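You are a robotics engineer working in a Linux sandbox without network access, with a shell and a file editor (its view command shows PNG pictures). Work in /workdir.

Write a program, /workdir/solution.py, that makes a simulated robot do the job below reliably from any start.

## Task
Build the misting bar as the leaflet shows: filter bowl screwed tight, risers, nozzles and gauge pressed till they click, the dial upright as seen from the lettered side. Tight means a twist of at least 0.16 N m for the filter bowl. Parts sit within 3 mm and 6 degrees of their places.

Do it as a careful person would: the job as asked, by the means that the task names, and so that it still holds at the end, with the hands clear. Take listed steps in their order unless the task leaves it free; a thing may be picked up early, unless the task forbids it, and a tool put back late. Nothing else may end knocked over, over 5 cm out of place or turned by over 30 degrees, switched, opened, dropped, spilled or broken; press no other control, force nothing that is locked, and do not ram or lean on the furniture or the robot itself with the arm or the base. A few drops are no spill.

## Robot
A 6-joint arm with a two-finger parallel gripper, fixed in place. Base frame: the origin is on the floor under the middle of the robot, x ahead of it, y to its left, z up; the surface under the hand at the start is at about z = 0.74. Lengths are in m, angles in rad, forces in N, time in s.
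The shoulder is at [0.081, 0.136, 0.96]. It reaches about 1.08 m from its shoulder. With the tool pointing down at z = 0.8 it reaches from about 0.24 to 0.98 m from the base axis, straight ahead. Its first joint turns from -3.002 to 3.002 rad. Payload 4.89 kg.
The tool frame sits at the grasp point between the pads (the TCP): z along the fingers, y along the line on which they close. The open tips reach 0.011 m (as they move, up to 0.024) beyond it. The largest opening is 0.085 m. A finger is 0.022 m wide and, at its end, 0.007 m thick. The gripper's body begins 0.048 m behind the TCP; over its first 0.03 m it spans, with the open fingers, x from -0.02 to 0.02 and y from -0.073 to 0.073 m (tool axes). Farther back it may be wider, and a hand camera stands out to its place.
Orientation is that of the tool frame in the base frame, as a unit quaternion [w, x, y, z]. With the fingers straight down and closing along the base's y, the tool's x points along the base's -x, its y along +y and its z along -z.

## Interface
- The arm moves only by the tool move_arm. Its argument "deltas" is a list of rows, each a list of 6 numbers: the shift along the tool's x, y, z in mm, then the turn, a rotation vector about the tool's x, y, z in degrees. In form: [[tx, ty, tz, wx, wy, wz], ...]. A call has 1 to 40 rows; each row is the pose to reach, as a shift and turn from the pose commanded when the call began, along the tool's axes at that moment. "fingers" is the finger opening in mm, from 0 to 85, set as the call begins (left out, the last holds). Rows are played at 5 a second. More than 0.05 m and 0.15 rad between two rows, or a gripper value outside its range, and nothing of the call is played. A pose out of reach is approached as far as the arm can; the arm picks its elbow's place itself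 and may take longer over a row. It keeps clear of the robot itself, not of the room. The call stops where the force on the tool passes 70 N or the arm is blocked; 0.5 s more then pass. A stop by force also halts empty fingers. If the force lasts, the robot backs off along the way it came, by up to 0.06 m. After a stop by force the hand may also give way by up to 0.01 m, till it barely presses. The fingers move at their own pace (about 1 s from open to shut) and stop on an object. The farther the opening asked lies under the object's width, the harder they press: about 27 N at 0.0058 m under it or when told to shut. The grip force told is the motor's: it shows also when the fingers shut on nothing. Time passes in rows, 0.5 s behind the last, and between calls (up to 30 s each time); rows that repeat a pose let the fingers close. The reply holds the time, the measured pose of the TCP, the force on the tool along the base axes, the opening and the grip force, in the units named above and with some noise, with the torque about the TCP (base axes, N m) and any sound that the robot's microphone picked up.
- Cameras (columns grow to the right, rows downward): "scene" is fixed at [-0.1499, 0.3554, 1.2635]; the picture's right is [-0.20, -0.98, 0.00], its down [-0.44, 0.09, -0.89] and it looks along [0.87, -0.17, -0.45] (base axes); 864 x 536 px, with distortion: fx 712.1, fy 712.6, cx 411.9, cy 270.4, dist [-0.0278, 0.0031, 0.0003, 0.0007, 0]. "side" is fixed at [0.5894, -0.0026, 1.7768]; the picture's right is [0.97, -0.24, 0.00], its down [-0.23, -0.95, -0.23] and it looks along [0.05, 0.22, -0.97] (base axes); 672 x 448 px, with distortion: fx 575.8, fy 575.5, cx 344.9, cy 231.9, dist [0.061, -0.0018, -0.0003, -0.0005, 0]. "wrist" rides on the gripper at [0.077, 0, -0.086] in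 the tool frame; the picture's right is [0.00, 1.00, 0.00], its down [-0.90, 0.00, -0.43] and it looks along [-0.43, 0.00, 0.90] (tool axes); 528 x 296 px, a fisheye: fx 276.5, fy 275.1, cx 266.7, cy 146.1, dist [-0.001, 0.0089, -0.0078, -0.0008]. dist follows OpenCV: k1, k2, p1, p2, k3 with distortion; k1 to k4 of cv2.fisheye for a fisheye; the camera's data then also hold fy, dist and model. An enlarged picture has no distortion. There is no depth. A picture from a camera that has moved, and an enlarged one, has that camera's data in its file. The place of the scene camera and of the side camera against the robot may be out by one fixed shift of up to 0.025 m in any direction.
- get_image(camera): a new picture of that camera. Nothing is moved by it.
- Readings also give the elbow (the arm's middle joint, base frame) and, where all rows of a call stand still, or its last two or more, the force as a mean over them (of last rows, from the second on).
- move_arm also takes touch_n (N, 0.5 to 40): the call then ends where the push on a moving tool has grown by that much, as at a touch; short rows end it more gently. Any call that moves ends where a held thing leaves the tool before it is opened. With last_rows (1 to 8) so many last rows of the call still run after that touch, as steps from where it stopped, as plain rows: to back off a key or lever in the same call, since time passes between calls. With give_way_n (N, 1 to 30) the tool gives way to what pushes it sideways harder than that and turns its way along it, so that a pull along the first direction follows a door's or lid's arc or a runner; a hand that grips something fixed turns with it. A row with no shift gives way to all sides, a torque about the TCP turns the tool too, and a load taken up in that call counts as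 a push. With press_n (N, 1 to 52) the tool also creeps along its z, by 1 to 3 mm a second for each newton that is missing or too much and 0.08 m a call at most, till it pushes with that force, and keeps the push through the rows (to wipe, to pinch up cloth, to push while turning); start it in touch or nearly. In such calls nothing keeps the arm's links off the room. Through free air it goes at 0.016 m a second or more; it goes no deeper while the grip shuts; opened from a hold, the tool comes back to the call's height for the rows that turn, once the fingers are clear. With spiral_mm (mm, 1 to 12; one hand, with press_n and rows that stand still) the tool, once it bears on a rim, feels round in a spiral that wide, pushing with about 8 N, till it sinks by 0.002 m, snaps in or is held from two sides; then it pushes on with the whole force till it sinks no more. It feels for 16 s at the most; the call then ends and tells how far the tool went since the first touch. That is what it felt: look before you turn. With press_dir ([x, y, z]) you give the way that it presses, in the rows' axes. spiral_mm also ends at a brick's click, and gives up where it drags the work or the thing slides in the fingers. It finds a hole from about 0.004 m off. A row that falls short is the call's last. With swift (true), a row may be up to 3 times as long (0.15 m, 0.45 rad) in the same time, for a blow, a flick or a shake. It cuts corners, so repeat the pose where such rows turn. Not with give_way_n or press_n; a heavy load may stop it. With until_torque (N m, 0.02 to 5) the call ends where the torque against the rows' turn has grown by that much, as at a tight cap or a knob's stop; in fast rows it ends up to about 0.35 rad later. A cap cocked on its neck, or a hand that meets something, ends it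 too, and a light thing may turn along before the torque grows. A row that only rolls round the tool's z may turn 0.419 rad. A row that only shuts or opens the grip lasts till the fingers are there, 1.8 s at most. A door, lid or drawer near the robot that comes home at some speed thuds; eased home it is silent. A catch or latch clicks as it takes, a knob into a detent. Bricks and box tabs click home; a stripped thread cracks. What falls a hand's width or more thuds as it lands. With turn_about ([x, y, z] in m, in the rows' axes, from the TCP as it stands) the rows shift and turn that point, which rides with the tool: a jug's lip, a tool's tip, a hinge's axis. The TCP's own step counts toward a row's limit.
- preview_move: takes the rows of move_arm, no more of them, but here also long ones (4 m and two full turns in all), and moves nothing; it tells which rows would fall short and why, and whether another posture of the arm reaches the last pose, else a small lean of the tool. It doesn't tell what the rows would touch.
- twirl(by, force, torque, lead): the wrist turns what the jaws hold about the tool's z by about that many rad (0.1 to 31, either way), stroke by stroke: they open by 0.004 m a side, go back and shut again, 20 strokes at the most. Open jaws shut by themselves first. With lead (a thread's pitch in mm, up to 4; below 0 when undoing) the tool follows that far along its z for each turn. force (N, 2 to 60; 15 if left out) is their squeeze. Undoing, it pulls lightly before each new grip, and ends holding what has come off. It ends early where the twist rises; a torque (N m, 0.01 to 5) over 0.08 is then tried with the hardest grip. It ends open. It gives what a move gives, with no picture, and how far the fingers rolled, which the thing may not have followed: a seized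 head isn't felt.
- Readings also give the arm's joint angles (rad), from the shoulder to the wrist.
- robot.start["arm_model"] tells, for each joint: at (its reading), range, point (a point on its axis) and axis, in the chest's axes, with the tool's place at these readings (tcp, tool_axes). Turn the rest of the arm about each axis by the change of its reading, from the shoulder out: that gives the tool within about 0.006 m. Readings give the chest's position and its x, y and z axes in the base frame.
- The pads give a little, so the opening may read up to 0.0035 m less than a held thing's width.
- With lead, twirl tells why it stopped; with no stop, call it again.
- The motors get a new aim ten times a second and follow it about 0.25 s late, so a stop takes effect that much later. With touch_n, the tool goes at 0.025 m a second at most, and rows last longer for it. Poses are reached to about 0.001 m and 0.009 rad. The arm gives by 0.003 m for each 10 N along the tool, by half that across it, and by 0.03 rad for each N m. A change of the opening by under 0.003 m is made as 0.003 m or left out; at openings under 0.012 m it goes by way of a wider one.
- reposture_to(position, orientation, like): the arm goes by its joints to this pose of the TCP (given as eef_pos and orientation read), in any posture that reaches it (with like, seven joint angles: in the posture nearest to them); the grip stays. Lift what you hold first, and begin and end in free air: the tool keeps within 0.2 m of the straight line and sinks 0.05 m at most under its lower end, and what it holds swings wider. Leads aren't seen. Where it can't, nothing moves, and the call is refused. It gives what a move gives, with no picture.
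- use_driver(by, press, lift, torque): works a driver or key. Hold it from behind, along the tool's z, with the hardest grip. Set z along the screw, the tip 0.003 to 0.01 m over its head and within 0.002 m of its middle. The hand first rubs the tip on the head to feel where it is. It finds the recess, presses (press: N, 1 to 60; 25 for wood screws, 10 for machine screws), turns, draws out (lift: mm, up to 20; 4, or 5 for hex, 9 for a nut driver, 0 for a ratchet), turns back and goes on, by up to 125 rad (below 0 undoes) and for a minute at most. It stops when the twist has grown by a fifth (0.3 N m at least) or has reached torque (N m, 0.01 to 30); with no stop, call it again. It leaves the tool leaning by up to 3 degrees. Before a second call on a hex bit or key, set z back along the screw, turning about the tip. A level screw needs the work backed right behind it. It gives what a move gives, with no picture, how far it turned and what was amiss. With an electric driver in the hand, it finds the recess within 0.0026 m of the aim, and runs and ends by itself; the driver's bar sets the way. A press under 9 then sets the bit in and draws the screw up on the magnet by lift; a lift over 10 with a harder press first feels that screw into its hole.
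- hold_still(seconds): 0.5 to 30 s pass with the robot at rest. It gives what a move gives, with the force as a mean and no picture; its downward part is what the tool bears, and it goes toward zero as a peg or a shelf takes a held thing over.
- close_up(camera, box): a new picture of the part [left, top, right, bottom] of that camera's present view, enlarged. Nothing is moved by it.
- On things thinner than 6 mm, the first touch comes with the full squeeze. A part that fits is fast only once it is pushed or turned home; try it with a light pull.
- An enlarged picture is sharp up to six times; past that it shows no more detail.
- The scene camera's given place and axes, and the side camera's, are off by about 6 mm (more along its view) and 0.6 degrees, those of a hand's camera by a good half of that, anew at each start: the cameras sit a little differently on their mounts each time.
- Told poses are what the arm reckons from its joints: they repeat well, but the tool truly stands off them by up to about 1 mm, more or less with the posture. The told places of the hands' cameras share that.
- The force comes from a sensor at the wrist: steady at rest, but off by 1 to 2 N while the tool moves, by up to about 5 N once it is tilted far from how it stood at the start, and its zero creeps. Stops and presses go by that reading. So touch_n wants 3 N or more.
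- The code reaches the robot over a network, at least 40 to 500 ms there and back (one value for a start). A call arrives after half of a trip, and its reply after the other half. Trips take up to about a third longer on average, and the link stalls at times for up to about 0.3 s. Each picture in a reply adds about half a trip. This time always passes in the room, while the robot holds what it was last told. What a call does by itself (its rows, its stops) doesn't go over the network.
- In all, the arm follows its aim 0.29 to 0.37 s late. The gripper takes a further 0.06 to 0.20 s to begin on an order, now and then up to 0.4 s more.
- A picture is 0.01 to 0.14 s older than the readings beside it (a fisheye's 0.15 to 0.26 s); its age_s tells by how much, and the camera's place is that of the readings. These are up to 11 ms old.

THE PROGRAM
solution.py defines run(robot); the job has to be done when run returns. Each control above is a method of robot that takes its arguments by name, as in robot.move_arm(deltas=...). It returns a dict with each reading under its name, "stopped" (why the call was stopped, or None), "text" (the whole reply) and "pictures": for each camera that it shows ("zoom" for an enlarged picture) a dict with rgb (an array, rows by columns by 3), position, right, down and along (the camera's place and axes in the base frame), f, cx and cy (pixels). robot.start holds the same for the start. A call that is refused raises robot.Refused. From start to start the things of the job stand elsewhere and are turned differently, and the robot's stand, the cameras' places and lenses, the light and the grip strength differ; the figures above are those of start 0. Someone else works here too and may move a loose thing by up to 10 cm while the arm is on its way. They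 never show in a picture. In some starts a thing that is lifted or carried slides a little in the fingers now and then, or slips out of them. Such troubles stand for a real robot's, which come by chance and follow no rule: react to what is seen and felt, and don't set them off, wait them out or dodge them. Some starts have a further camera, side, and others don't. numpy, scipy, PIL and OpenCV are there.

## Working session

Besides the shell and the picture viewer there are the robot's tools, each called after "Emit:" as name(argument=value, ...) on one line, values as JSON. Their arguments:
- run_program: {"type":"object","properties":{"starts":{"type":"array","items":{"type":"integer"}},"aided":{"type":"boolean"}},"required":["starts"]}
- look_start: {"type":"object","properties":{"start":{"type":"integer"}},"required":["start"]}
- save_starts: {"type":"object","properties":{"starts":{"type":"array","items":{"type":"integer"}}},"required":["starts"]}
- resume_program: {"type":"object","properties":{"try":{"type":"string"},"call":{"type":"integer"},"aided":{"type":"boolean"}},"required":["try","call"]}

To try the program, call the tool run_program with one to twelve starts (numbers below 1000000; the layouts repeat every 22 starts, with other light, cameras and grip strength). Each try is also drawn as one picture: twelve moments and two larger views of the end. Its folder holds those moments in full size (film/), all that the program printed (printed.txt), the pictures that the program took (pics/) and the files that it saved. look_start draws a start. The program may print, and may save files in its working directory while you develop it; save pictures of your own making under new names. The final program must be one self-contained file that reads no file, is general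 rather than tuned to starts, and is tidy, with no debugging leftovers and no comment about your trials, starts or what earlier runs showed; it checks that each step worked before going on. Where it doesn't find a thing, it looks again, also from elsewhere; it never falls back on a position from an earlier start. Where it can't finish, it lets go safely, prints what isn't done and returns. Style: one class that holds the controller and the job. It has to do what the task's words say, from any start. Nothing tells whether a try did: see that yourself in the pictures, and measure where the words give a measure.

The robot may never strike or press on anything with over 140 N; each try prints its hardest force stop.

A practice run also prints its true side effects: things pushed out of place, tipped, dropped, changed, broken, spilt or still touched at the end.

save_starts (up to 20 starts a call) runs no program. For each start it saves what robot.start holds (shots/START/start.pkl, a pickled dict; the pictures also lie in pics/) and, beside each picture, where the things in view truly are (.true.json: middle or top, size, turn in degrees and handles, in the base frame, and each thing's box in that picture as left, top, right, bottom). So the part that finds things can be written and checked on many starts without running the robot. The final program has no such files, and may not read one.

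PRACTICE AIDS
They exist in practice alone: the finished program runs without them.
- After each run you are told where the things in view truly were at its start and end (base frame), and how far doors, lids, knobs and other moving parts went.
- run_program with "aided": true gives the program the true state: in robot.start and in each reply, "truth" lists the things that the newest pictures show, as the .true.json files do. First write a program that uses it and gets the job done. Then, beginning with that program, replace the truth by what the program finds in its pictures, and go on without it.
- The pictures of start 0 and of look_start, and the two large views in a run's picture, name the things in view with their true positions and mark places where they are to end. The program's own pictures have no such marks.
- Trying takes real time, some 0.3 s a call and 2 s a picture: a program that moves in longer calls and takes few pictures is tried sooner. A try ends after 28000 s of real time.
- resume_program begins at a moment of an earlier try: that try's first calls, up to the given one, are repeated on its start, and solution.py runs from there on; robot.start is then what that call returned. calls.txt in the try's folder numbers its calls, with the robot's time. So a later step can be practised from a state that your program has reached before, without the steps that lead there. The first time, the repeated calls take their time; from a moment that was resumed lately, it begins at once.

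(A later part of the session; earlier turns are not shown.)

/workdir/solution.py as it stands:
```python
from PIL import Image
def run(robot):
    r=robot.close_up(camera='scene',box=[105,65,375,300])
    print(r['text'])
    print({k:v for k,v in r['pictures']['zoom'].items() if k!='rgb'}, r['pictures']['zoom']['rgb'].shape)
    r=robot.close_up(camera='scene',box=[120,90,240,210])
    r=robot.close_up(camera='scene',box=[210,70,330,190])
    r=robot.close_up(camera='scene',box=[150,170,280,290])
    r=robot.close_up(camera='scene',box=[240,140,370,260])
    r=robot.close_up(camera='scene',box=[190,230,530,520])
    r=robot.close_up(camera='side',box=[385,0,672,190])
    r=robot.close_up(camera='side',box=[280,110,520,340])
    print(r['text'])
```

View /workdir/pics/sc6.png

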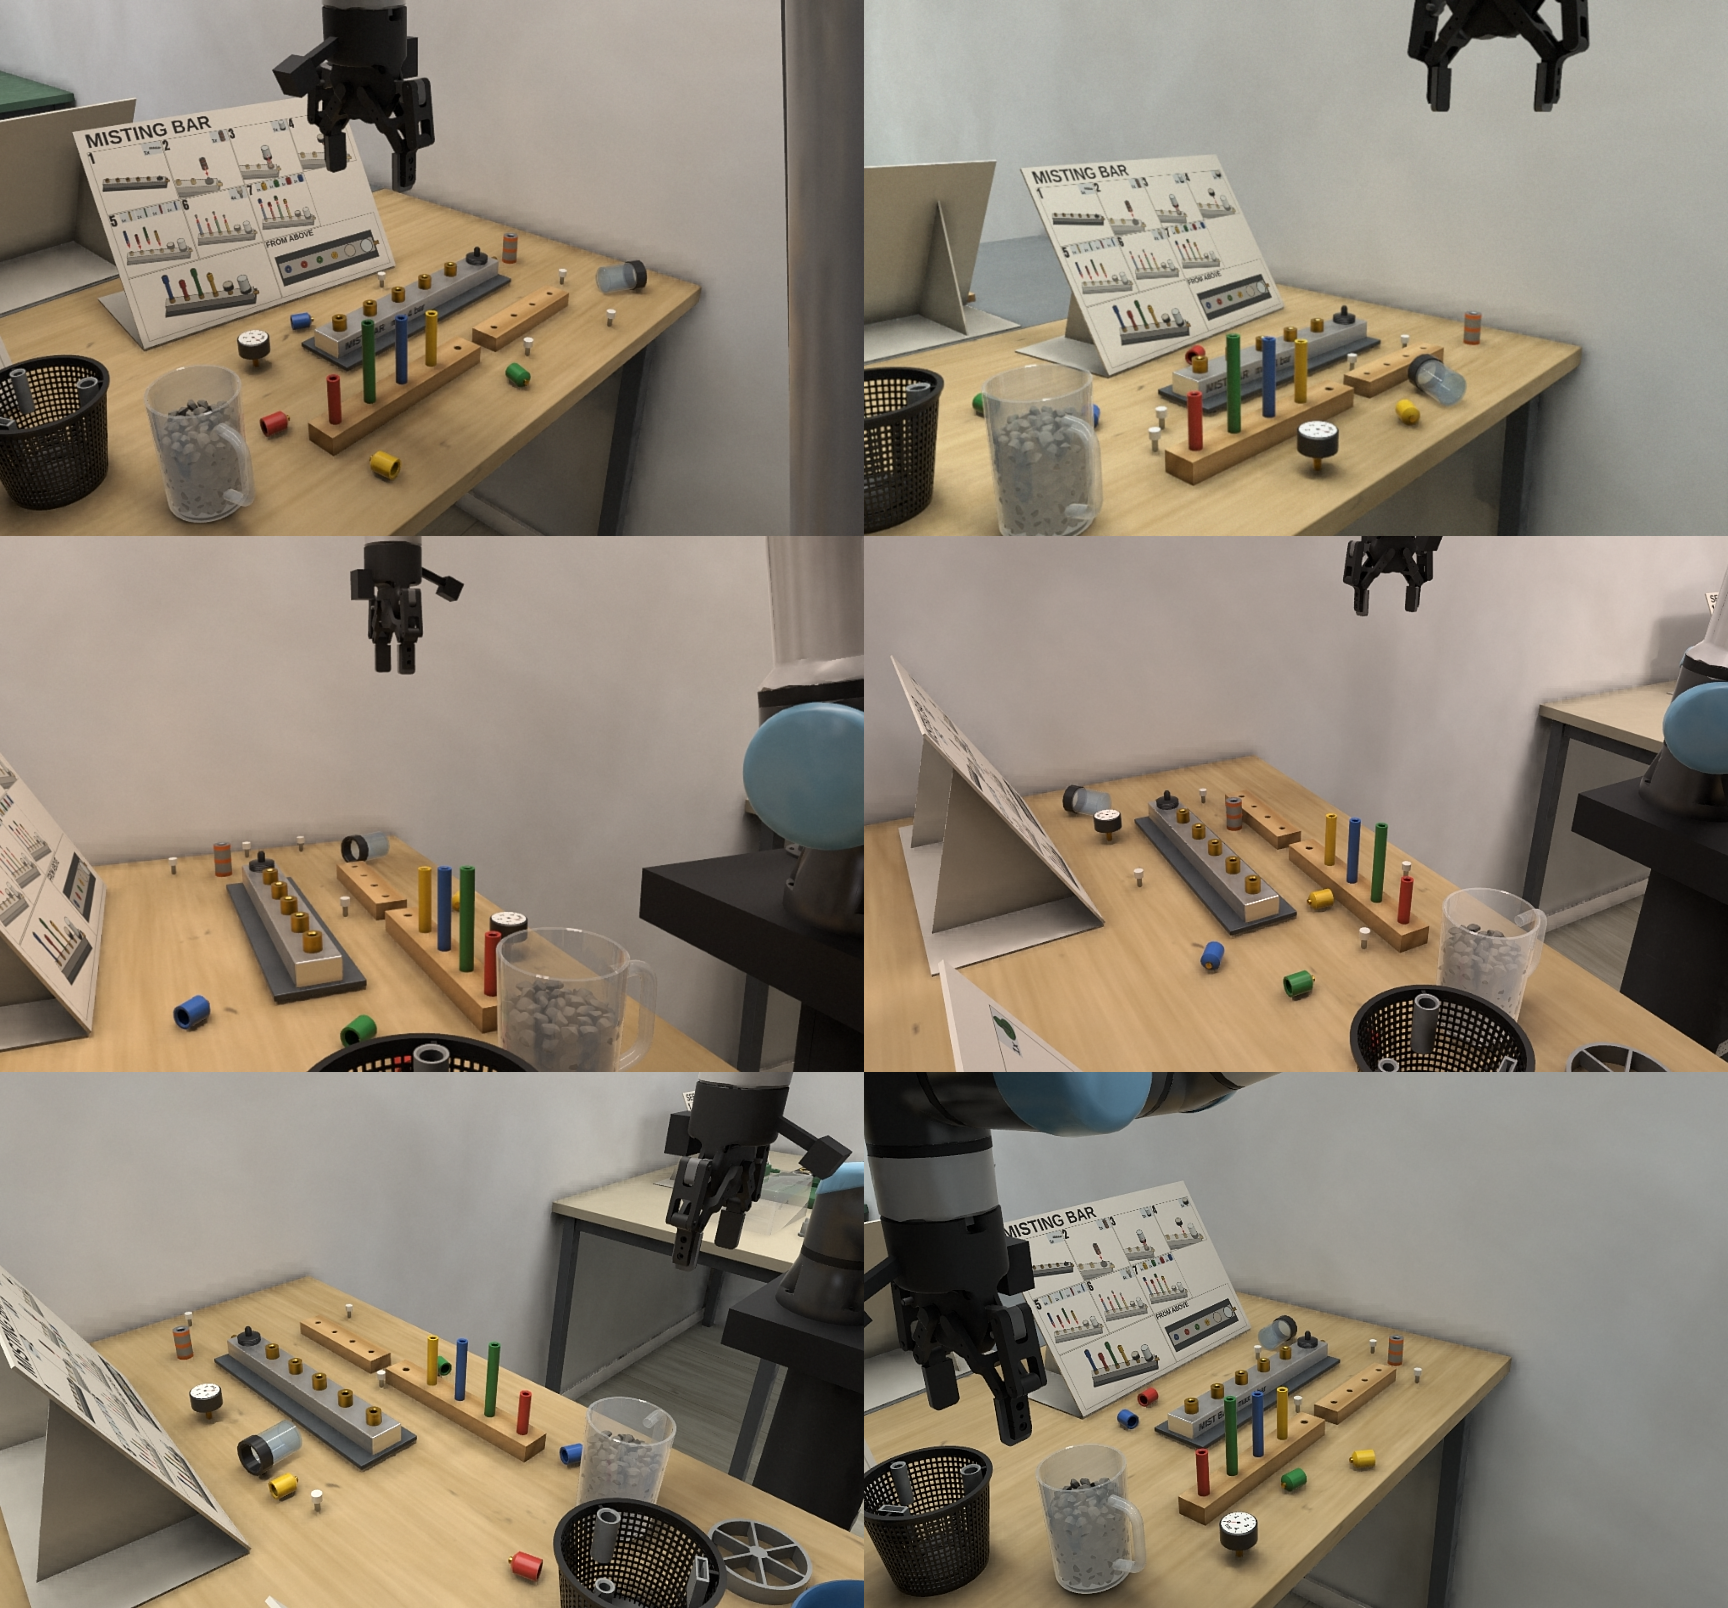

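View /workdir/pics/sc12.png

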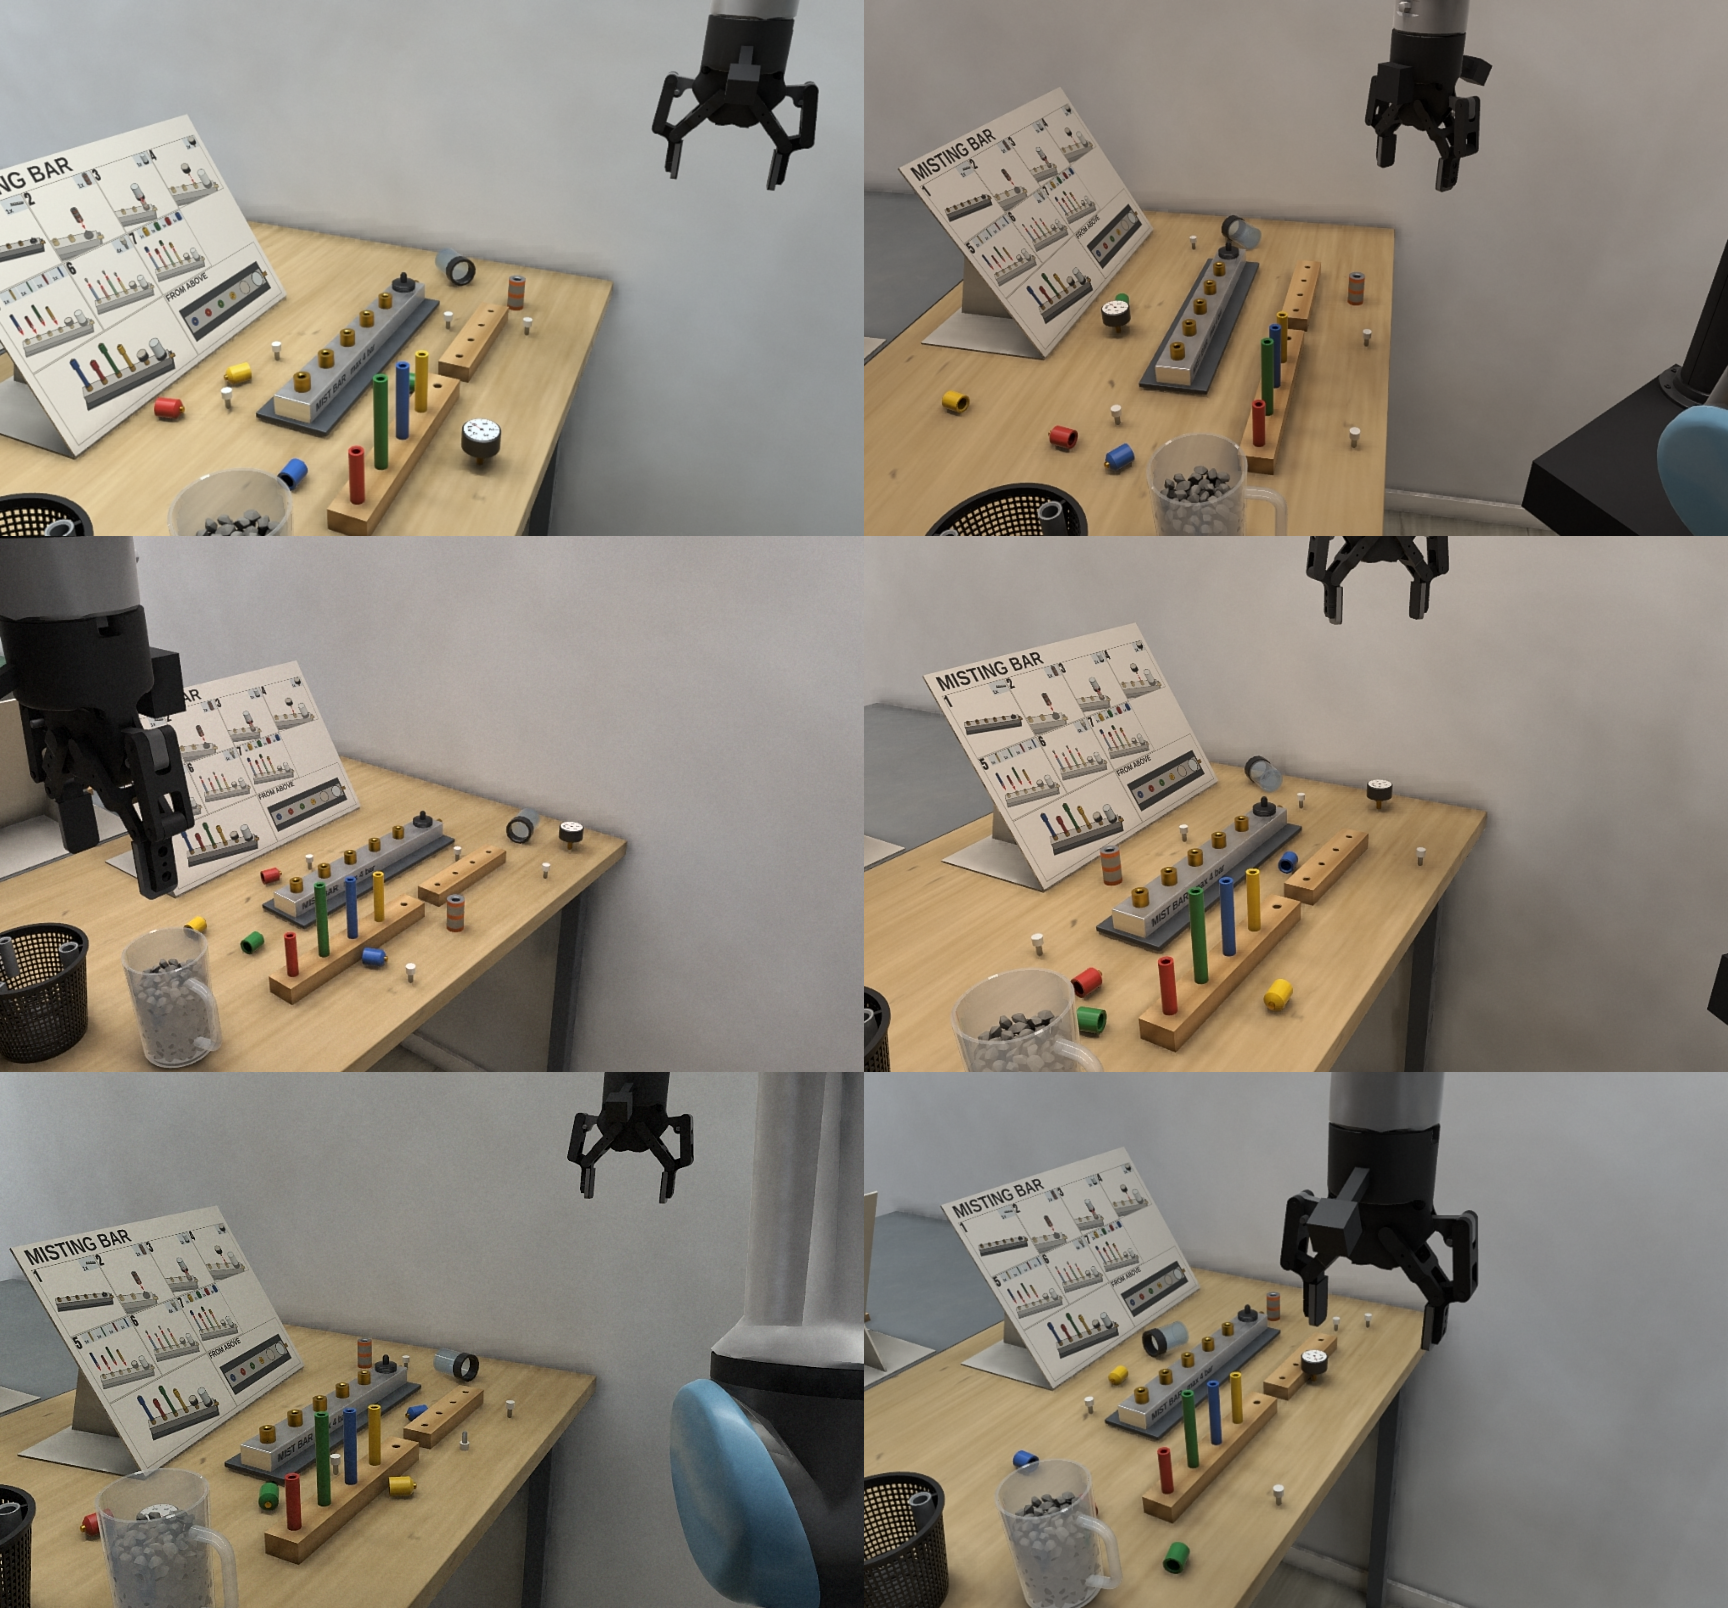

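View /workdir/pics/sc18.png

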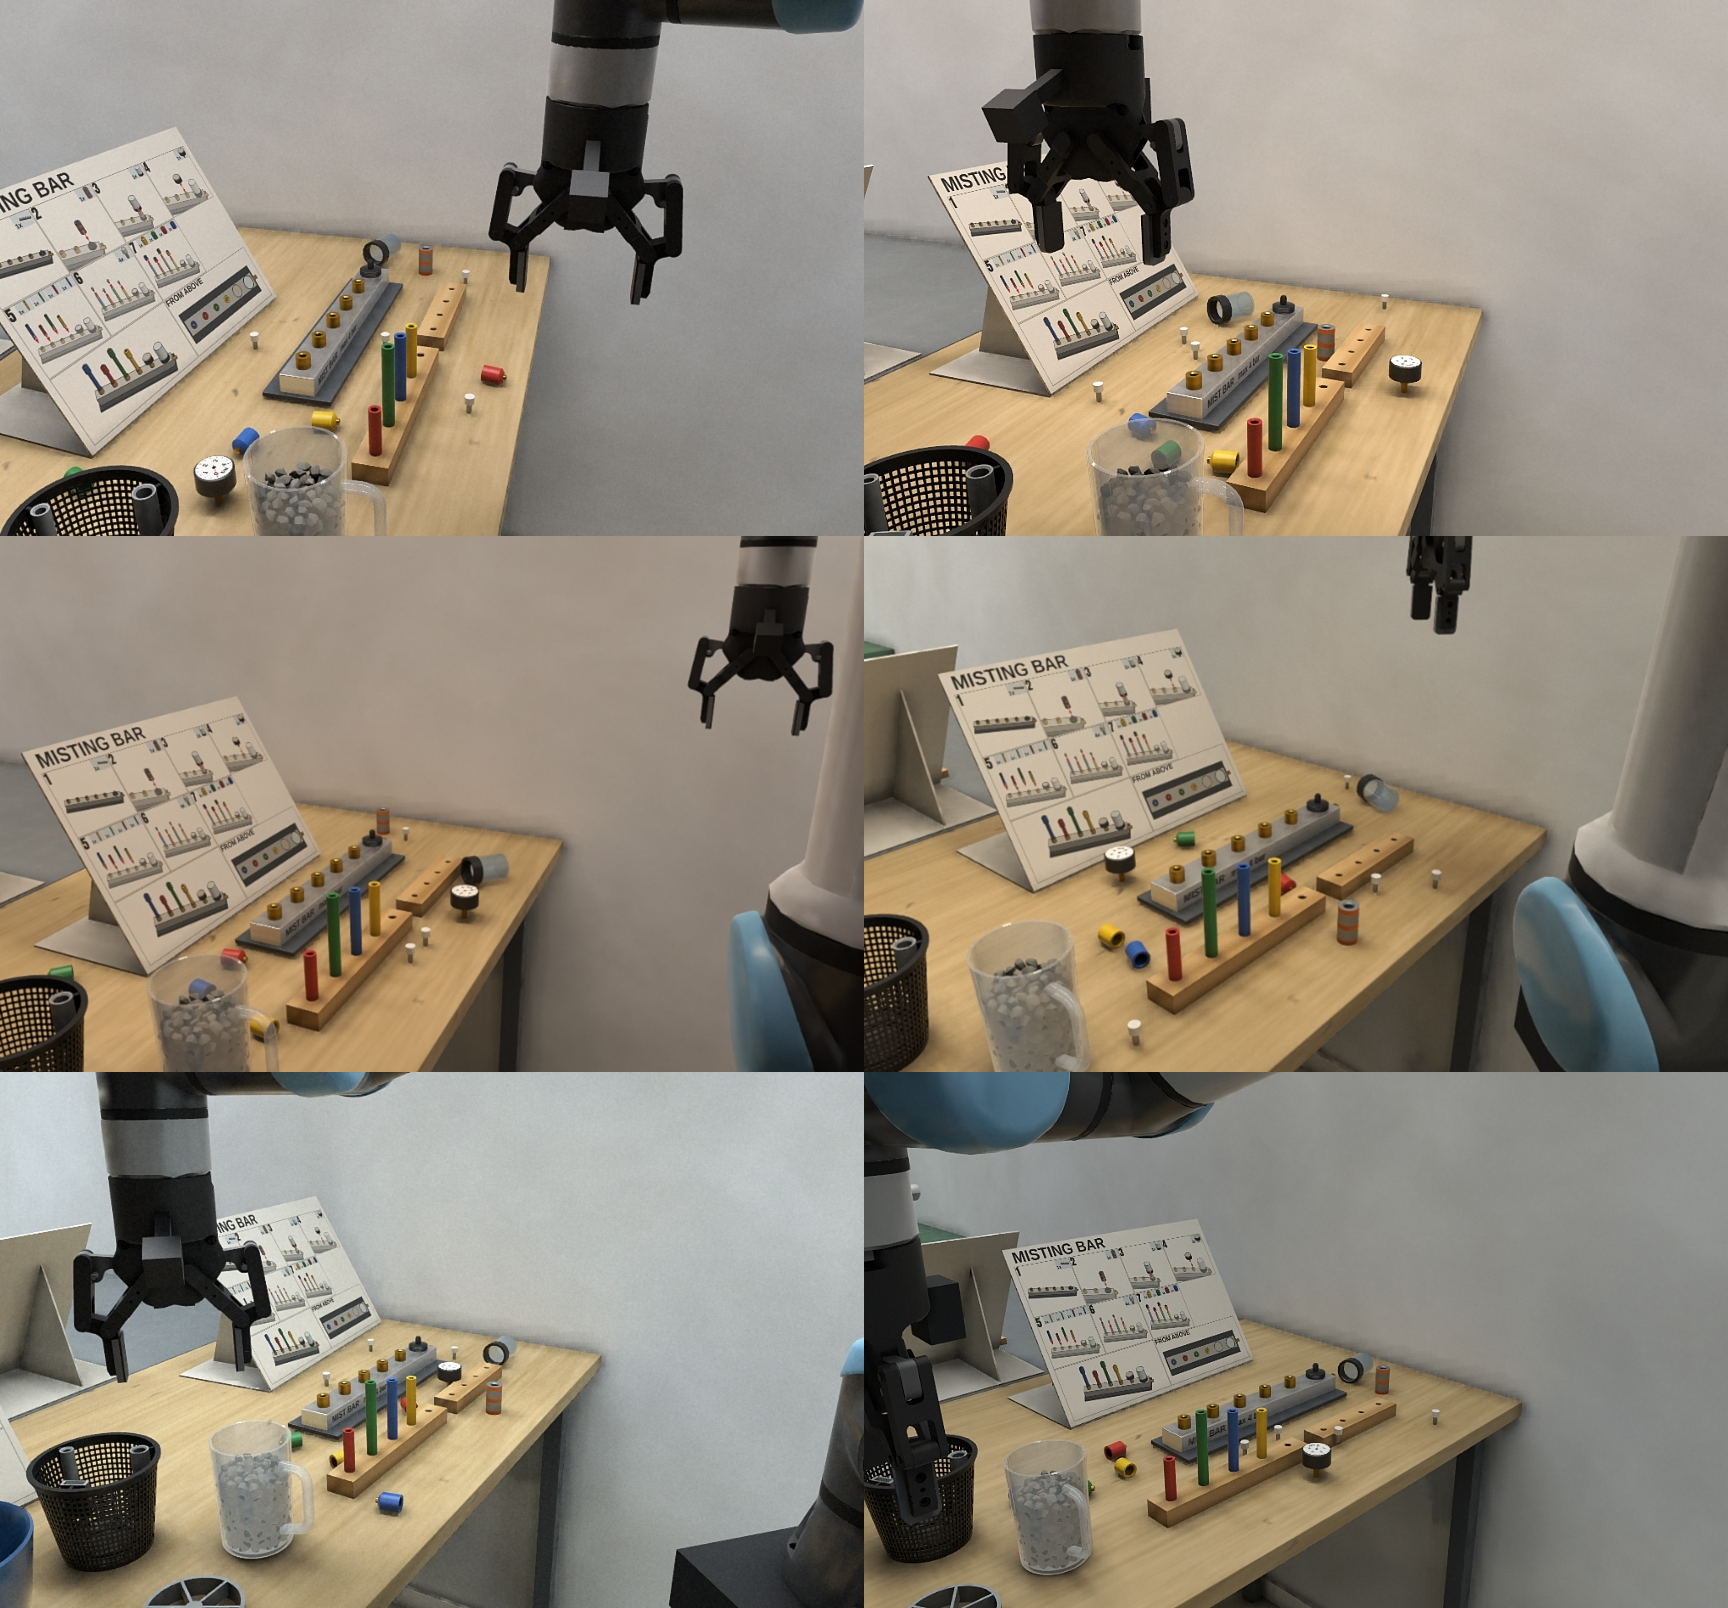

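```bash
cd /workdir; cat > common.py <<'E'
import pickle, json, numpy as np, cv2
def things(s):
    T={}
    for c in ['scene','side','wrist']:
        try: L=json.load(open(f'/workdir/shots/{s}/pics/000_{c}.true.json'))['things']
        except FileNotFoundError: continue
        for t in L: T[(t['name'],tuple(t['centre']))]=t
    return list(T.values())
def frame(T):
    rs=[t for t in T if 'riser' in t['name']]
    a=np.radians(np.round(rs[0]['yaw']/45)*45);R=np.array([[np.cos(a),-np.sin(a)],[np.sin(a),np.cos(a)]])
    c=np.mean([t['centre'][:2] for t in rs],0)
    return c-R@np.array([-0.2,-0.1305]),a,R
E
cat > /tmp/a.py <<'E'
import sys; sys.path.insert(0,'/workdir')
from common import *
from collections import defaultdict
D=defaultdict(list)
for s in range(26):
    T=things(s); o,a,R=frame(T)
    rb=R.T@(-o)
    print('START',s,'origin',np.round(o,3),'yaw',np.degrees(a),'robot in bench',np.round(rb,3), 'maxreach %.2f'%max(np.hypot(*t['centre'][:2]) for t in T),'min %.2f'%min(np.hypot(*t['centre'][:2]) for t in T))
    for t in T:
        p=R.T@(np.array(t['centre'][:2])-o)
        D[t['name']].append((s,np.round(p,3).tolist(),t['centre'][2],(t['yaw']-np.degrees(a)+180)%360-180,t['tilt'],t['size']))
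for k,v in D.items():
    print(k,v[0][-1])
    print('  ',' | '.join(f"{s}:{p[0]:.3f},{p[1]:.3f},{z} y{y:.0f} t{t}" for s,p,z,y,t,_ in v if s<22))
E
python3 /tmp/a.py
```

```text
START 0 origin [0.751 0.282] yaw -45.0 robot in bench [-0.332 -0.73 ] maxreach 0.99 min 0.53
START 1 origin [0.432 0.83 ] yaw 0.0 robot in bench [-0.432 -0.83 ] maxreach 1.08 min 0.72
START 2 origin [ 0.681 -0.232] yaw -90.0 robot in bench [-0.232 -0.681] maxreach 0.94 min 0.45
START 3 origin [ 0.388 -0.504] yaw -135.0 robot in bench [-0.082 -0.63 ] maxreach 0.84 min 0.43
START 4 origin [0.432 0.73 ] yaw 0.0 robot in bench [-0.432 -0.73 ] maxreach 1.05 min 0.56
START 5 origin [0.482 0.73 ] yaw 0.0 robot in bench [-0.482 -0.73 ] maxreach 1.05 min 0.56
START 6 origin [0.432 0.73 ] yaw 0.0 robot in bench [-0.432 -0.73 ] maxreach 1.00 min 0.55
START 7 origin [0.332 0.78 ] yaw 0.0 robot in bench [-0.332 -0.78 ] maxreach 0.94 min 0.58
START 8 origin [ 0.58  -0.332] yaw -90.0 robot in bench [-0.332 -0.58 ] maxreach 0.92 min 0.41
START 9 origin [0.332 0.681] yaw 0.0 robot in bench [-0.332 -0.681] maxreach 0.96 min 0.49
START 10 origin [0.482 0.73 ] yaw 0.0 robot in bench [-0.482 -0.73 ] maxreach 1.09 min 0.59
START 11 origin [0.382 0.73 ] yaw 0.0 robot in bench [-0.382 -0.73 ] maxreach 0.99 min 0.52
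START 12 origin [0.432 0.73 ] yaw 0.0 robot in bench [-0.432 -0.73 ] maxreach 0.99 min 0.59
START 13 origin [ 0.247 -0.716] yaw -135.0 robot in bench [-0.332 -0.681] maxreach 0.94 min 0.46
START 14 origin [0.432 0.78 ] yaw 0.0 robot in bench [-0.432 -0.78 ] maxreach 0.96 min 0.61
START 15 origin [0.574 0.529] yaw -45.0 robot in bench [-0.032 -0.781] maxreach 0.93 min 0.58
START 16 origin [0.382 0.681] yaw 0.0 robot in bench [-0.382 -0.681] maxreach 0.98 min 0.56
START 17 origin [0.432 0.78 ] yaw 0.0 robot in bench [-0.432 -0.78 ] maxreach 1.01 min 0.58
START 18 origin [0.382 0.78 ] yaw 0.0 robot in bench [-0.382 -0.78 ] maxreach 1.03 min 0.62
START 19 origin [0.482 0.681] yaw 0.0 robot in bench [-0.482 -0.681] maxreach 1.01 min 0.56
START 20 origin [0.482 0.73 ] yaw 0.0 robot in bench [-0.482 -0.73 ] maxreach 1.08 min 0.63
START 21 origin [ 0.388 -0.574] yaw -135.0 robot in bench [-0.132 -0.68 ] maxreach 0.86 min 0.48
START 22 origin [0.751 0.282] yaw -45.0 robot in bench [-0.332 -0.73 ] maxreach 0.99 min 0.53
START 23 origin [0.432 0.83 ] yaw 0.0 robot in bench [-0.432 -0.83 ] maxreach 1.08 min 0.72
START 24 origin [ 0.681 -0.232] yaw -90.0 robot in bench [-0.232 -0.681] maxreach 0.94 min 0.45
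START 25 origin [ 0.388 -0.504] yaw -135.0 robot in bench [-0.082 -0.63 ] maxreach 0.84 min 0.43
nozzle strainer [0.012, 0.012, 0.024]
   0:0.206,-0.038,0.752 y153 t0 | 0:0.077,-0.173,0.752 y166 t0 | 0:0.167,0.122,0.752 y118 t0 | 0:-0.019,0.092,0.752 y6 t0 | 1:-0.107,-0.081,0.752 y90 t0 | 1:-0.038,-0.080,0.752 y36 t0 | 1:0.012,-0.154,0.759 y-45 t4 | 1:0.179,-0.215,0.752 y-27 t0 | 2:-0.239,-0.022,0.752 y115 t0 | 2:0.049,-0.101,0.752 y26 t0 | 2:0.239,0.097,0.752 y-35 t0 | 2:0.336,0.072,0.752 y53 t0 | 3:0.194,0.136,0.752 y119 t0 | 3:0.296,0.063,0.752 y-147 t0 | 3:-0.043,-0.075,0.752 y69 t0 | 3:0.296,0.115,0.752 y153 t0 | 4:-0.082,-0.219,0.752 y172 t0 | 4:0.236,0.048,0.752 y33 t0 | 4:-0.009,-0.217,0.752 y-143 t0 | 4:0.221,-0.193,0.752 y-73 t0 | 5:0.316,-0.089,0.752 y-104 t0 | 5:0.202,-0.156,0.752 y-176 t0 | 5:0.195,-0.100,0.752 y35 t0 | 5:0.078,-0.078,0.752 y-135 t0 | 6:0.020,0.096,0.752 y41 t0 | 6:0.220,-0.104,0.752 y141 t0 | 6:0.007,-0.185,0.752 y69 t0 | 6:0.151,-0.225,0.752 y61 t0 | 7:-0.278,-0.068,0.752 y-97 t0 | 7:-0.239,-0.031,0.752 y116 t0 | 7:0.166,-0.086,0.752 y59 t0 | 7:0.047,-0.080,0.752 y-76 t0 | 8:0.325,-0.095,0.752 y71 t0 | 8:0.013,-0.081,0.752 y119 t0 | 8:0.323,-0.008,0.752 y-30 t0 | 8:0.274,0.107,0.752 y-39 t0 | 9:-0.020,0.098,0.752 y94 t0 | 9:-0.170,-0.222,0.752 y63 t0 | 9:-0.273,-0.081,0.752 y-115 t0 | 9:0.193,-0.085,0.752 y6 t0 | 10:-0.201,0.121,0.752 y-120 t0 | 10:0.313,0.011,0.752 y85 t0 | 10:0.157,-0.207,0.752 y-83 t0 | 10:-0.053,-0.098,0.752 y22 t0 | 11:-0.016,-0.082,0.752 y-18 t0 | 11:0.176,-0.181,0.752 y129 t0 | 11:0.102,0.080,0.752 y-61 t0 | 11:0.239,-0.066,0.752 y97 t0 | 12:-0.175,0.087,0.752 y30 t0 | 12:0.106,-0.080,0.752 y-15 t0 | 12:-0.061,0.093,0.752 y86 t0 | 12:0.133,-0.185,0.752 y69 t0 | 13:-0.240,-0.234,0.752 y-2 t0 | 13:-0.251,0.047,0.752 y66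 t0 | 13:-0.036,-0.237,0.752 y123 t0 | 13:0.213,0.084,0.752 y-18 t0 | 14:-0.176,-0.230,0.752 y-134 t0 | 14:-0.054,0.081,0.752 y-8 t0 | 14:0.118,-0.086,0.752 y165 t0 | 14:0.158,-0.226,0.752 y157 t0 | 15:0.062,0.093,0.752 y44 t0 | 15:-0.244,0.071,0.752 y-39 t0 | 15:0.144,-0.233,0.752 y-79 t0 | 15:0.245,-0.004,0.752 y60 t0 | 16:-0.129,-0.081,0.752 y44 t0 | 16:0.237,0.019,0.752 y-111 t0 | 16:0.008,-0.188,0.752 y78 t180 | 16:0.132,-0.204,0.752 y-97 t0 | 17:-0.218,-0.240,0.752 y-124 t0 | 17:-0.168,0.082,0.752 y113 t0 | 17:0.223,-0.123,0.752 y-5 t0 | 17:0.260,-0.166,0.752 y-153 t0 | 18:-0.073,0.105,0.752 y171 t0 | 18:-0.028,-0.070,0.752 y-168 t0 | 18:0.209,-0.141,0.752 y-13 t0 | 18:-0.150,-0.210,0.752 y48 t0 | 19:-0.167,0.122,0.752 y-159 t0 | 19:0.301,-0.117,0.752 y83 t0 | 19:-0.007,0.075,0.752 y12 t0 | 19:0.037,0.117,0.752 y-141 t0 | 20:0.252,-0.008,0.752 y121 t0 | 20:0.058,-0.200,0.752 y-58 t0 | 20:-0.132,-0.183,0.752 y127 t0 | 20:-0.086,-0.185,0.752 y-128 t0 | 21:0.090,-0.225,0.752 y-63 t0 | 21:-0.351,-0.153,0.752 y87 t0 | 21:0.031,-0.171,0.752 y60 t0 | 21:0.300,0.060,0.752 y-129 t0
filter cartridge [0.024, 0.024, 0.046]
   0:0.022,-0.195,0.763 y133 t0 | 1:0.229,-0.074,0.763 y-107 t0 | 2:0.181,-0.183,0.763 y-105 t0 | 3:-0.032,-0.204,0.763 y33 t0 | 4:0.234,-0.046,0.763 y-119 t0 | 5:0.011,-0.202,0.763 y114 t0 | 6:0.237,0.009,0.763 y159 t0 | 7:0.272,-0.137,0.763 y140 t0 | 8:0.245,0.037,0.763 y127 t0 | 9:0.083,-0.089,0.763 y153 t0 | 10:0.221,0.066,0.763 y90 t0 | 11:0.225,-0.117,0.763 y50 t0 | 12:0.211,-0.148,0.763 y-106 t0 | 13:0.082,-0.214,0.763 y6 t0 | 14:-0.043,-0.200,0.763 y117 t0 | 15:-0.077,0.108,0.763 y178 t0 | 16:0.221,0.090,0.763 y-135 t0 | 17:0.219,-0.003,0.763 y-47 t0 | 18:0.238,-0.066,0.763 y102 t0 | 19:0.066,-0.090,0.763 y-172 t0 | 20:0.274,0.047,0.763 y65 t0 | 21:-0.081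,-0.205,0.763 y120 t0
blue riser [0.014, 0.014, 0.099]
   0:-0.174,-0.130,0.799 y0 t0 | 1:-0.174,-0.131,0.799 y0 t0 | 2:-0.174,-0.131,0.799 y0 t0 | 3:-0.175,-0.131,0.799 y0 t0 | 4:-0.174,-0.130,0.799 y0 t0 | 5:-0.174,-0.130,0.799 y0 t0 | 6:-0.174,-0.130,0.799 y0 t0 | 7:-0.174,-0.130,0.799 y0 t0 | 8:-0.174,-0.130,0.799 y0 t0 | 9:-0.174,-0.131,0.799 y0 t0 | 10:-0.174,-0.130,0.799 y0 t0 | 11:-0.174,-0.130,0.799 y0 t0 | 12:-0.174,-0.130,0.799 y0 t0 | 13:-0.173,-0.130,0.799 y0 t0 | 14:-0.174,-0.130,0.799 y0 t0 | 15:-0.174,-0.131,0.799 y0 t0 | 16:-0.174,-0.131,0.799 y0 t0 | 17:-0.174,-0.130,0.799 y0 t0 | 18:-0.174,-0.130,0.799 y0 t0 | 19:-0.174,-0.131,0.799 y0 t0 | 20:-0.174,-0.130,0.799 y0 t0 | 21:-0.174,-0.130,0.799 y0 t0
blue mist nozzle [0.022, 0.022, 0.031]
   0:-0.300,-0.199,0.751 y103 t90 | 1:-0.400,0.022,0.751 y-95 t90 | 2:-0.186,-0.234,0.751 y13 t90 | 3:-0.274,0.089,0.751 y14 t90 | 4:-0.230,-0.203,0.751 y-5 t90 | 5:-0.048,-0.192,0.751 y57 t90 | 6:-0.145,0.087,0.751 y-28 t90 | 7:-0.289,0.031,0.751 y-130 t90 | 8:-0.187,0.114,0.751 y-49 t90 | 9:-0.220,0.084,0.751 y142 t90 | 10:-0.338,-0.158,0.751 y-114 t90 | 11:-0.188,0.094,0.751 y79 t90 | 12:-0.254,-0.048,0.751 y0 t90 | 13:-0.316,0.021,0.751 y144 t90 | 14:-0.176,-0.174,0.751 y-65 t90 | 15:0.058,-0.080,0.751 y11 t90 | 16:0.056,-0.093,0.751 y145 t90 | 17:-0.301,0.074,0.751 y88 t90 | 18:-0.284,0.020,0.751 y174 t90 | 19:-0.217,0.028,0.751 y-109 t90 | 20:-0.298,0.007,0.751 y80 t90 | 21:-0.263,-0.051,0.751 y68 t90
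red riser [0.014, 0.014, 0.069]
   0:-0.278,-0.131,0.784 y0 t0 | 1:-0.278,-0.131,0.784 y0 t0 | 2:-0.278,-0.131,0.784 y0 t0 | 3:-0.278,-0.131,0.784 y0 t0 | 4:-0.278,-0.130,0.784 y0 t0 | 5:-0.278,-0.130,0.784 y0 t0 | 6:-0.278,-0.130,0.784 y0 t0 | 7:-0.278,-0.130,0.784 y0 t0 | 8:-0.278,-0.130,0.784 y0 t0 | 9:-0.278,-0.131,0.784 y0 t0 | 10:-0.278,-0.130,0.784 y0 t0 | 11:-0.278,-0.130,0.784 y0 t0 | 12:-0.278,-0.130,0.784 y0 t0 | 13:-0.278,-0.130,0.784 y0 t0 | 14:-0.278,-0.130,0.784 y0 t0 | 15:-0.278,-0.130,0.784 y0 t0 | 16:-0.278,-0.131,0.784 y0 t0 | 17:-0.278,-0.130,0.784 y0 t0 | 18:-0.278,-0.130,0.784 y0 t0 | 19:-0.278,-0.131,0.784 y0 t0 | 20:-0.278,-0.130,0.784 y0 t0 | 21:-0.278,-0.130,0.784 y0 t0
red mist nozzle [0.022, 0.022, 0.031]
   0:-0.040,-0.079,0.751 y48 t90 | 1:-0.236,0.051,0.751 y3 t90 | 2:-0.223,0.026,0.751 y-170 t90 | 3:-0.135,-0.196,0.751 y-134 t90 | 4:-0.250,-0.031,0.751 y-80 t90 | 5:-0.296,-0.036,0.751 y113 t90 | 6:-0.313,-0.071,0.751 y-11 t90 | 7:-0.064,0.106,0.751 y27 t90 | 8:-0.332,-0.029,0.751 y-8 t90 | 9:-0.414,0.018,0.751 y134 t90 | 10:-0.407,0.027,0.751 y19 t90 | 11:-0.120,0.116,0.751 y6 t90 | 12:-0.215,0.135,0.751 y-77 t90 | 13:-0.293,0.098,0.751 y81 t90 | 14:-0.118,0.098,0.751 y-19 t90 | 15:-0.265,-0.020,0.751 y-6 t90 | 16:-0.354,0.063,0.751 y162 t90 | 17:-0.329,-0.051,0.751 y55 t90 | 18:-0.075,-0.229,0.751 y-100 t90 | 19:-0.332,0.162,0.751 y-161 t90 | 20:-0.224,0.012,0.751 y-79 t90 | 21:-0.044,-0.084,0.751 y-106 t90
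green riser [0.014, 0.014, 0.114]
   0:-0.226,-0.131,0.807 y0 t0 | 1:-0.226,-0.131,0.807 y0 t0 | 2:-0.226,-0.131,0.807 y0 t0 | 3:-0.225,-0.131,0.807 y0 t0 | 4:-0.226,-0.130,0.807 y0 t0 | 5:-0.226,-0.130,0.807 y0 t0 | 6:-0.226,-0.130,0.807 y0 t0 | 7:-0.226,-0.130,0.807 y0 t0 | 8:-0.226,-0.130,0.807 y0 t0 | 9:-0.226,-0.131,0.807 y0 t0 | 10:-0.226,-0.130,0.807 y0 t0 | 11:-0.226,-0.130,0.807 y0 t0 | 12:-0.226,-0.130,0.807 y0 t0 | 13:-0.226,-0.130,0.807 y0 t0 | 14:-0.226,-0.130,0.807 y0 t0 | 15:-0.226,-0.131,0.807 y0 t0 | 16:-0.226,-0.131,0.807 y0 t0 | 17:-0.226,-0.130,0.807 y0 t0 | 18:-0.226,-0.130,0.807 y0 t0 | 19:-0.226,-0.131,0.807 y0 t0 | 20:-0.226,-0.130,0.807 y0 t0 | 21:-0.226,-0.131,0.807 y0 t0
green mist nozzle [0.022, 0.022, 0.031]
   0:-0.230,0.003,0.751 y146 t90 | 1:-0.331,-0.012,0.751 y-38 t90 | 2:-0.296,0.055,0.751 y-70 t90 | 3:-0.230,-0.051,0.751 y-162 t90 | 4:0.014,-0.077,0.751 y-34 t90 | 5:-0.319,-0.198,0.751 y117 t90 | 6:-0.054,-0.215,0.751 y-109 t90 | 7:-0.347,0.155,0.751 y95 t90 | 8:-0.275,-0.012,0.751 y-50 t90 | 9:-0.303,0.020,0.751 y-91 t90 | 10:-0.077,-0.192,0.751 y-16 t90 | 11:-0.182,-0.187,0.751 y167 t90 | 12:-0.057,-0.088,0.751 y96 t90 | 13:-0.006,0.133,0.751 y-160 t90 | 14:-0.252,-0.023,0.751 y11 t90 | 15:-0.312,-0.058,0.751 y106 t90 | 16:-0.227,-0.059,0.751 y-144 t90 | 17:-0.345,-0.190,0.751 y16 t90 | 18:-0.382,0.161,0.751 y70 t90 | 19:-0.256,-0.025,0.751 y-8 t90 | 20:-0.343,0.180,0.751 y137 t90 | 21:-0.034,0.115,0.751 y136 t90
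yellow riser [0.014, 0.014, 0.084]
   0:-0.122,-0.130,0.792 y0 t0 | 1:-0.122,-0.131,0.792 y0 t0 | 2:-0.122,-0.131,0.792 y0 t0 | 3:-0.122,-0.131,0.792 y0 t0 | 4:-0.122,-0.130,0.792 y0 t0 | 5:-0.122,-0.130,0.792 y0 t0 | 6:-0.122,-0.130,0.792 y0 t0 | 7:-0.122,-0.130,0.792 y0 t0 | 8:-0.122,-0.130,0.792 y0 t0 | 9:-0.122,-0.131,0.792 y0 t0 | 10:-0.122,-0.130,0.792 y0 t0 | 11:-0.122,-0.130,0.792 y0 t0 | 12:-0.122,-0.130,0.792 y0 t0 | 13:-0.123,-0.130,0.792 y0 t0 | 14:-0.122,-0.130,0.792 y0 t0 | 15:-0.122,-0.131,0.792 y0 t0 | 16:-0.122,-0.131,0.792 y0 t0 | 17:-0.122,-0.130,0.792 y0 t0 | 18:-0.122,-0.130,0.792 y0 t0 | 19:-0.122,-0.131,0.792 y0 t0 | 20:-0.122,-0.130,0.792 y0 t0 | 21:-0.122,-0.130,0.792 y0 t0
yellow mist nozzle [0.022, 0.022, 0.031]
   0:-0.236,-0.092,0.751 y-20 t90 | 1:-0.259,0.000,0.751 y88 t90 | 2:-0.192,-0.080,0.751 y172 t90 | 3:0.001,0.128,0.751 y115 t90 | 4:-0.286,0.041,0.751 y109 t90 | 5:-0.145,-0.225,0.751 y-23 t90 | 6:-0.281,-0.205,0.751 y98 t90 | 7:-0.044,-0.222,0.751 y-130 t90 | 8:-0.019,-0.221,0.751 y140 t90 | 9:-0.174,-0.082,0.751 y84 t90 | 10:-0.152,0.129,0.751 y-92 t90 | 11:-0.090,-0.231,0.751 y136 t90 | 12:-0.126,0.110,0.751 y145 t90 | 13:-0.258,0.256,0.751 y77 t90 | 14:-0.278,0.066,0.751 y14 t90 | 15:-0.201,-0.200,0.751 y-175 t90 | 16:-0.134,-0.174,0.751 y-57 t90 | 17:-0.085,0.102,0.751 y-170 t90 | 18:-0.221,-0.054,0.751 y-82 t90 | 19:-0.250,-0.083,0.751 y102 t90 | 20:-0.326,-0.096,0.751 y81 t90 | 21:-0.261,-0.000,0.751 y87 t90
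pressure gauge [0.04, 0.04, 0.042]
   0:0.070,-0.095,0.761 y-132 t0 | 1:-0.079,-0.192,0.761 y167 t0 | 2:-0.118,-0.211,0.761 y-118 t0 | 3:-0.331,0.012,0.761 y45 t0 | 4:-0.308,-0.032,0.761 y134 t0 | 5:0.019,0.102,0.761 y-25 t0 | 6:-0.249,0.054,0.761 y45 t0 | 7:-0.198,-0.216,0.761 y51 t0 | 8:-0.164,-0.209,0.761 y-6 t0 | 9:0.132,0.094,0.761 y173 t0 | 10:0.040,0.121,0.761 y8 t0 | 11:-0.317,-0.213,0.761 y-108 t0 | 12:-0.155,-0.209,0.761 y-160 t0 | 13:-0.063,0.118,0.761 y-170 t0 | 14:0.273,-0.208,0.761 y-140 t0 | 15:0.298,-0.115,0.761 y-114 t0 | 16:-0.346,-0.020,0.761 y38 t0 | 17:0.054,-0.159,0.761 y-8 t0 | 18:-0.363,0.011,0.761 y-4 t0 | 19:-0.000,-0.215,0.761 y-53 t0 | 20:0.009,-0.205,0.761 y81 t0 | 21:-0.159,0.103,0.761 y134 t0
filter bowl [0.045, 0.045, 0.066]
   0:0.236,-0.117,0.762 y2 t92 | 1:0.251,0.002,0.762 y13 t92 | 2:0.297,-0.118,0.762 y165 t92 | 3:0.248,-0.124,0.762 y-88 t92 | 4:0.183,0.127,0.762 y9 t92 | 5:0.275,0.003,0.762 y11 t92 | 6:0.263,-0.179,0.762 y147 t92 | 7:0.044,-0.209,0.762 y-117 t92 | 8:0.232,-0.178,0.762 y-64 t92 | 9:0.238,0.095,0.762 y-138 t92 | 10:-0.094,0.108,0.762 y-81 t92 | 11:0.175,0.093,0.762 y-178 t92 | 12:0.272,-0.029,0.762 y44 t92 | 13:0.251,0.002,0.762 y-129 t92 | 14:0.267,-0.120,0.762 y15 t92 | 15:0.301,0.093,0.762 y-126 t92 | 16:0.249,-0.065,0.762 y69 t92 | 17:0.035,0.096,0.762 y-15 t92 | 18:0.273,0.020,0.762 y-14 t92 | 19:0.157,0.095,0.762 y-27 t92 | 20:0.140,-0.194,0.762 y-42 t92 | 21:0.271,-0.023,0.762 y-115 t92
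misting manifold [0.365, 0.09, 0.06]
   0:-0.000,-0.000,0.77 y0 t0 | 8:-0.000,-0.001,0.77 y0 t0 | 13:-0.001,-0.000,0.77 y0 t0 | 15:-0.000,-0.001,0.77 y0 t0 | 21:-0.000,-0.000,0.77 y0 t0
air cone [0.048, 0.048, 0.048]
   1:-0.678,-0.155,0.764 y0 t0
pumice jug [0.123, 0.084, 0.125]
   2:-0.423,-0.125,0.803 y-90 t0 | 3:-0.423,-0.124,0.803 y-90 t0 | 5:-0.423,-0.124,0.803 y-90 t0 | 6:-0.423,-0.124,0.803 y-90 t0 | 10:-0.423,-0.124,0.803 y-90 t0 | 11:-0.423,-0.124,0.803 y-90 t0 | 14:-0.423,-0.124,0.803 y-90 t0 | 17:-0.423,-0.124,0.803 y-90 t0 | 18:-0.423,-0.124,0.803 y-90 t0 | 19:-0.423,-0.125,0.803 y-90 t0
```

```bash
cd /workdir; cat > base.py <<'E'
import time, pickle, os
import numpy as np
from scipy.spatial.transform import Rotation as Rot

def quat2R(q): return Rot.from_quat([q[1],q[2],q[3],q[0]]).as_matrix()
def rv(v): return Rot.from_rotvec(np.asarray(v,float)).as_matrix()
def toolR(yaw,tilt=0.0,az=0.0):
    """tool down, camera side (tool +x) pointing to yaw+pi; then tool z leaned by tilt toward azimuth az"""
    R=rv([0,0,yaw])@np.diag([-1.,1,-1])
    return rv(np.array([np.sin(az),-np.cos(az),0])*tilt)@R
class B:
    def __init__(s,robot):
        s.r=robot; s.last=robot.start; s.p=np.array(robot.start['eef_pos']); s.R=quat2R(robot.start['orientation']); s.log=[]
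    def rec(s,r,tag='',show=False):
        s.last=r
        if show: print(tag,'|',r['text'].replace('\n',' ; '))
        else: print(tag,'t',r.get('clock'),'p',r.get('eef_pos'),'F',r.get('force'),'T',r.get('torque'),'w',r.get('gripper_width'),r.get('gripper_force'),'stop',r['stopped'],[l for l in r['text'].split('\n') if 'sound' in l or 'hear' in l])
        return r
    def go(s,p,R=None,step=0.04,astep=0.13,hold=0,tag='go',show=False,**kw):
        p=np.array(p,float); R=s.R if R is None else R
        d=s.R.T@(p-s.p); w=Rot.from_matrix(s.R.T@R).as_rotvec()
        n=max(1,int(np.ceil(np.linalg.norm(d)/step)),int(np.ceil(np.linalg.norm(w)/astep)))
        if n+hold>40:
            s.go(s.p+(p-s.p)/2,s.R@rv(w/2),step,astep,tag=tag,**kw); return s.go(p,R,step,astep,hold,tag,show,**kw)
        rows=[list(np.r_[d*1000,np.degrees(w)]*min(k,n)/n) for k in range(1,n+1+hold)]
        r=s.r.move_arm(deltas=[[float(x) for x in q] for q in rows],**kw)
        s.p,s.R=p,R
        if r['stopped'] or 'press_n' in kw or 'give_way_n' in kw:
            s.p=np.array(r['eef_pos']); s.R=quat2R(r['orientation'])
        return s.rec(r,tag,show)
    def grip(s,w,**kw): return s.go(s.p,fingers=w,hold=1,tag='grip',**kw)
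    def truth(s,name,r=None):
        return [t for t in (r or s.last).get('truth',[]) if name in t['name']]
E
cat > /tmp/t.py <<'E'
def run(robot):
    print(os.getcwd(), os.path.exists('/workdir/base.py'), os.cpu_count())
    b=B(robot)
    o=np.array([0.751,0.282,0.74]); a=np.radians(-45); Rb=rv([0,0,a])
    W=lambda x,y,z: o+Rb@np.array([x,y,z])
    t=time.time()
    r=b.go(W(0.0,-0.1,0.22),toolR(a+np.pi/2),show=True); print(list(r), list(r['pictures']),time.time()-t)
    t=time.time(); r=robot.get_image(camera='wrist'); print(r['text'],list(r),time.time()-t)
    print({k:v for k,v in r['pictures']['wrist'].items() if k!='rgb'})
    t=time.time(); r=robot.close_up(camera='wrist',box=[176,90,352,189]); print(r['text'],time.time()-t)
    print({k:(v if k!='rgb' else v.shape) for k,v in r['pictures']['zoom'].items()})
    r=robot.close_up(camera='wrist',box=[0,0,528,296]); print(r['text'])
    print({k:(v if k!='rgb' else v.shape) for k,v in r['pictures']['zoom'].items()})
    r=robot.close_up(camera='wrist',box=[0,0,176,99]); print(r['text'])
    print({k:(v if k!='rgb' else v.shape) for k,v in r['pictures']['zoom'].items()})
    r=robot.close_up(camera='wrist',box=[220,150,310,290]); print(r['text'])
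    print({k:(v if k!='rgb' else v.shape) for k,v in r['pictures']['zoom'].items()})
    t=time.time();r=b.grip(0,show=True);print(time.time()-t)
    r=robot.get_image(camera='wrist')
    t=time.time();r=robot.hold_still(seconds=10);print(r['text'],time.time()-t)
    r=robot.preview_move(deltas=[[-400,0,0,0,0,0]]);print(r)
E
cat base.py /tmp/t.py > solution.py
```

```text
(no output)
```

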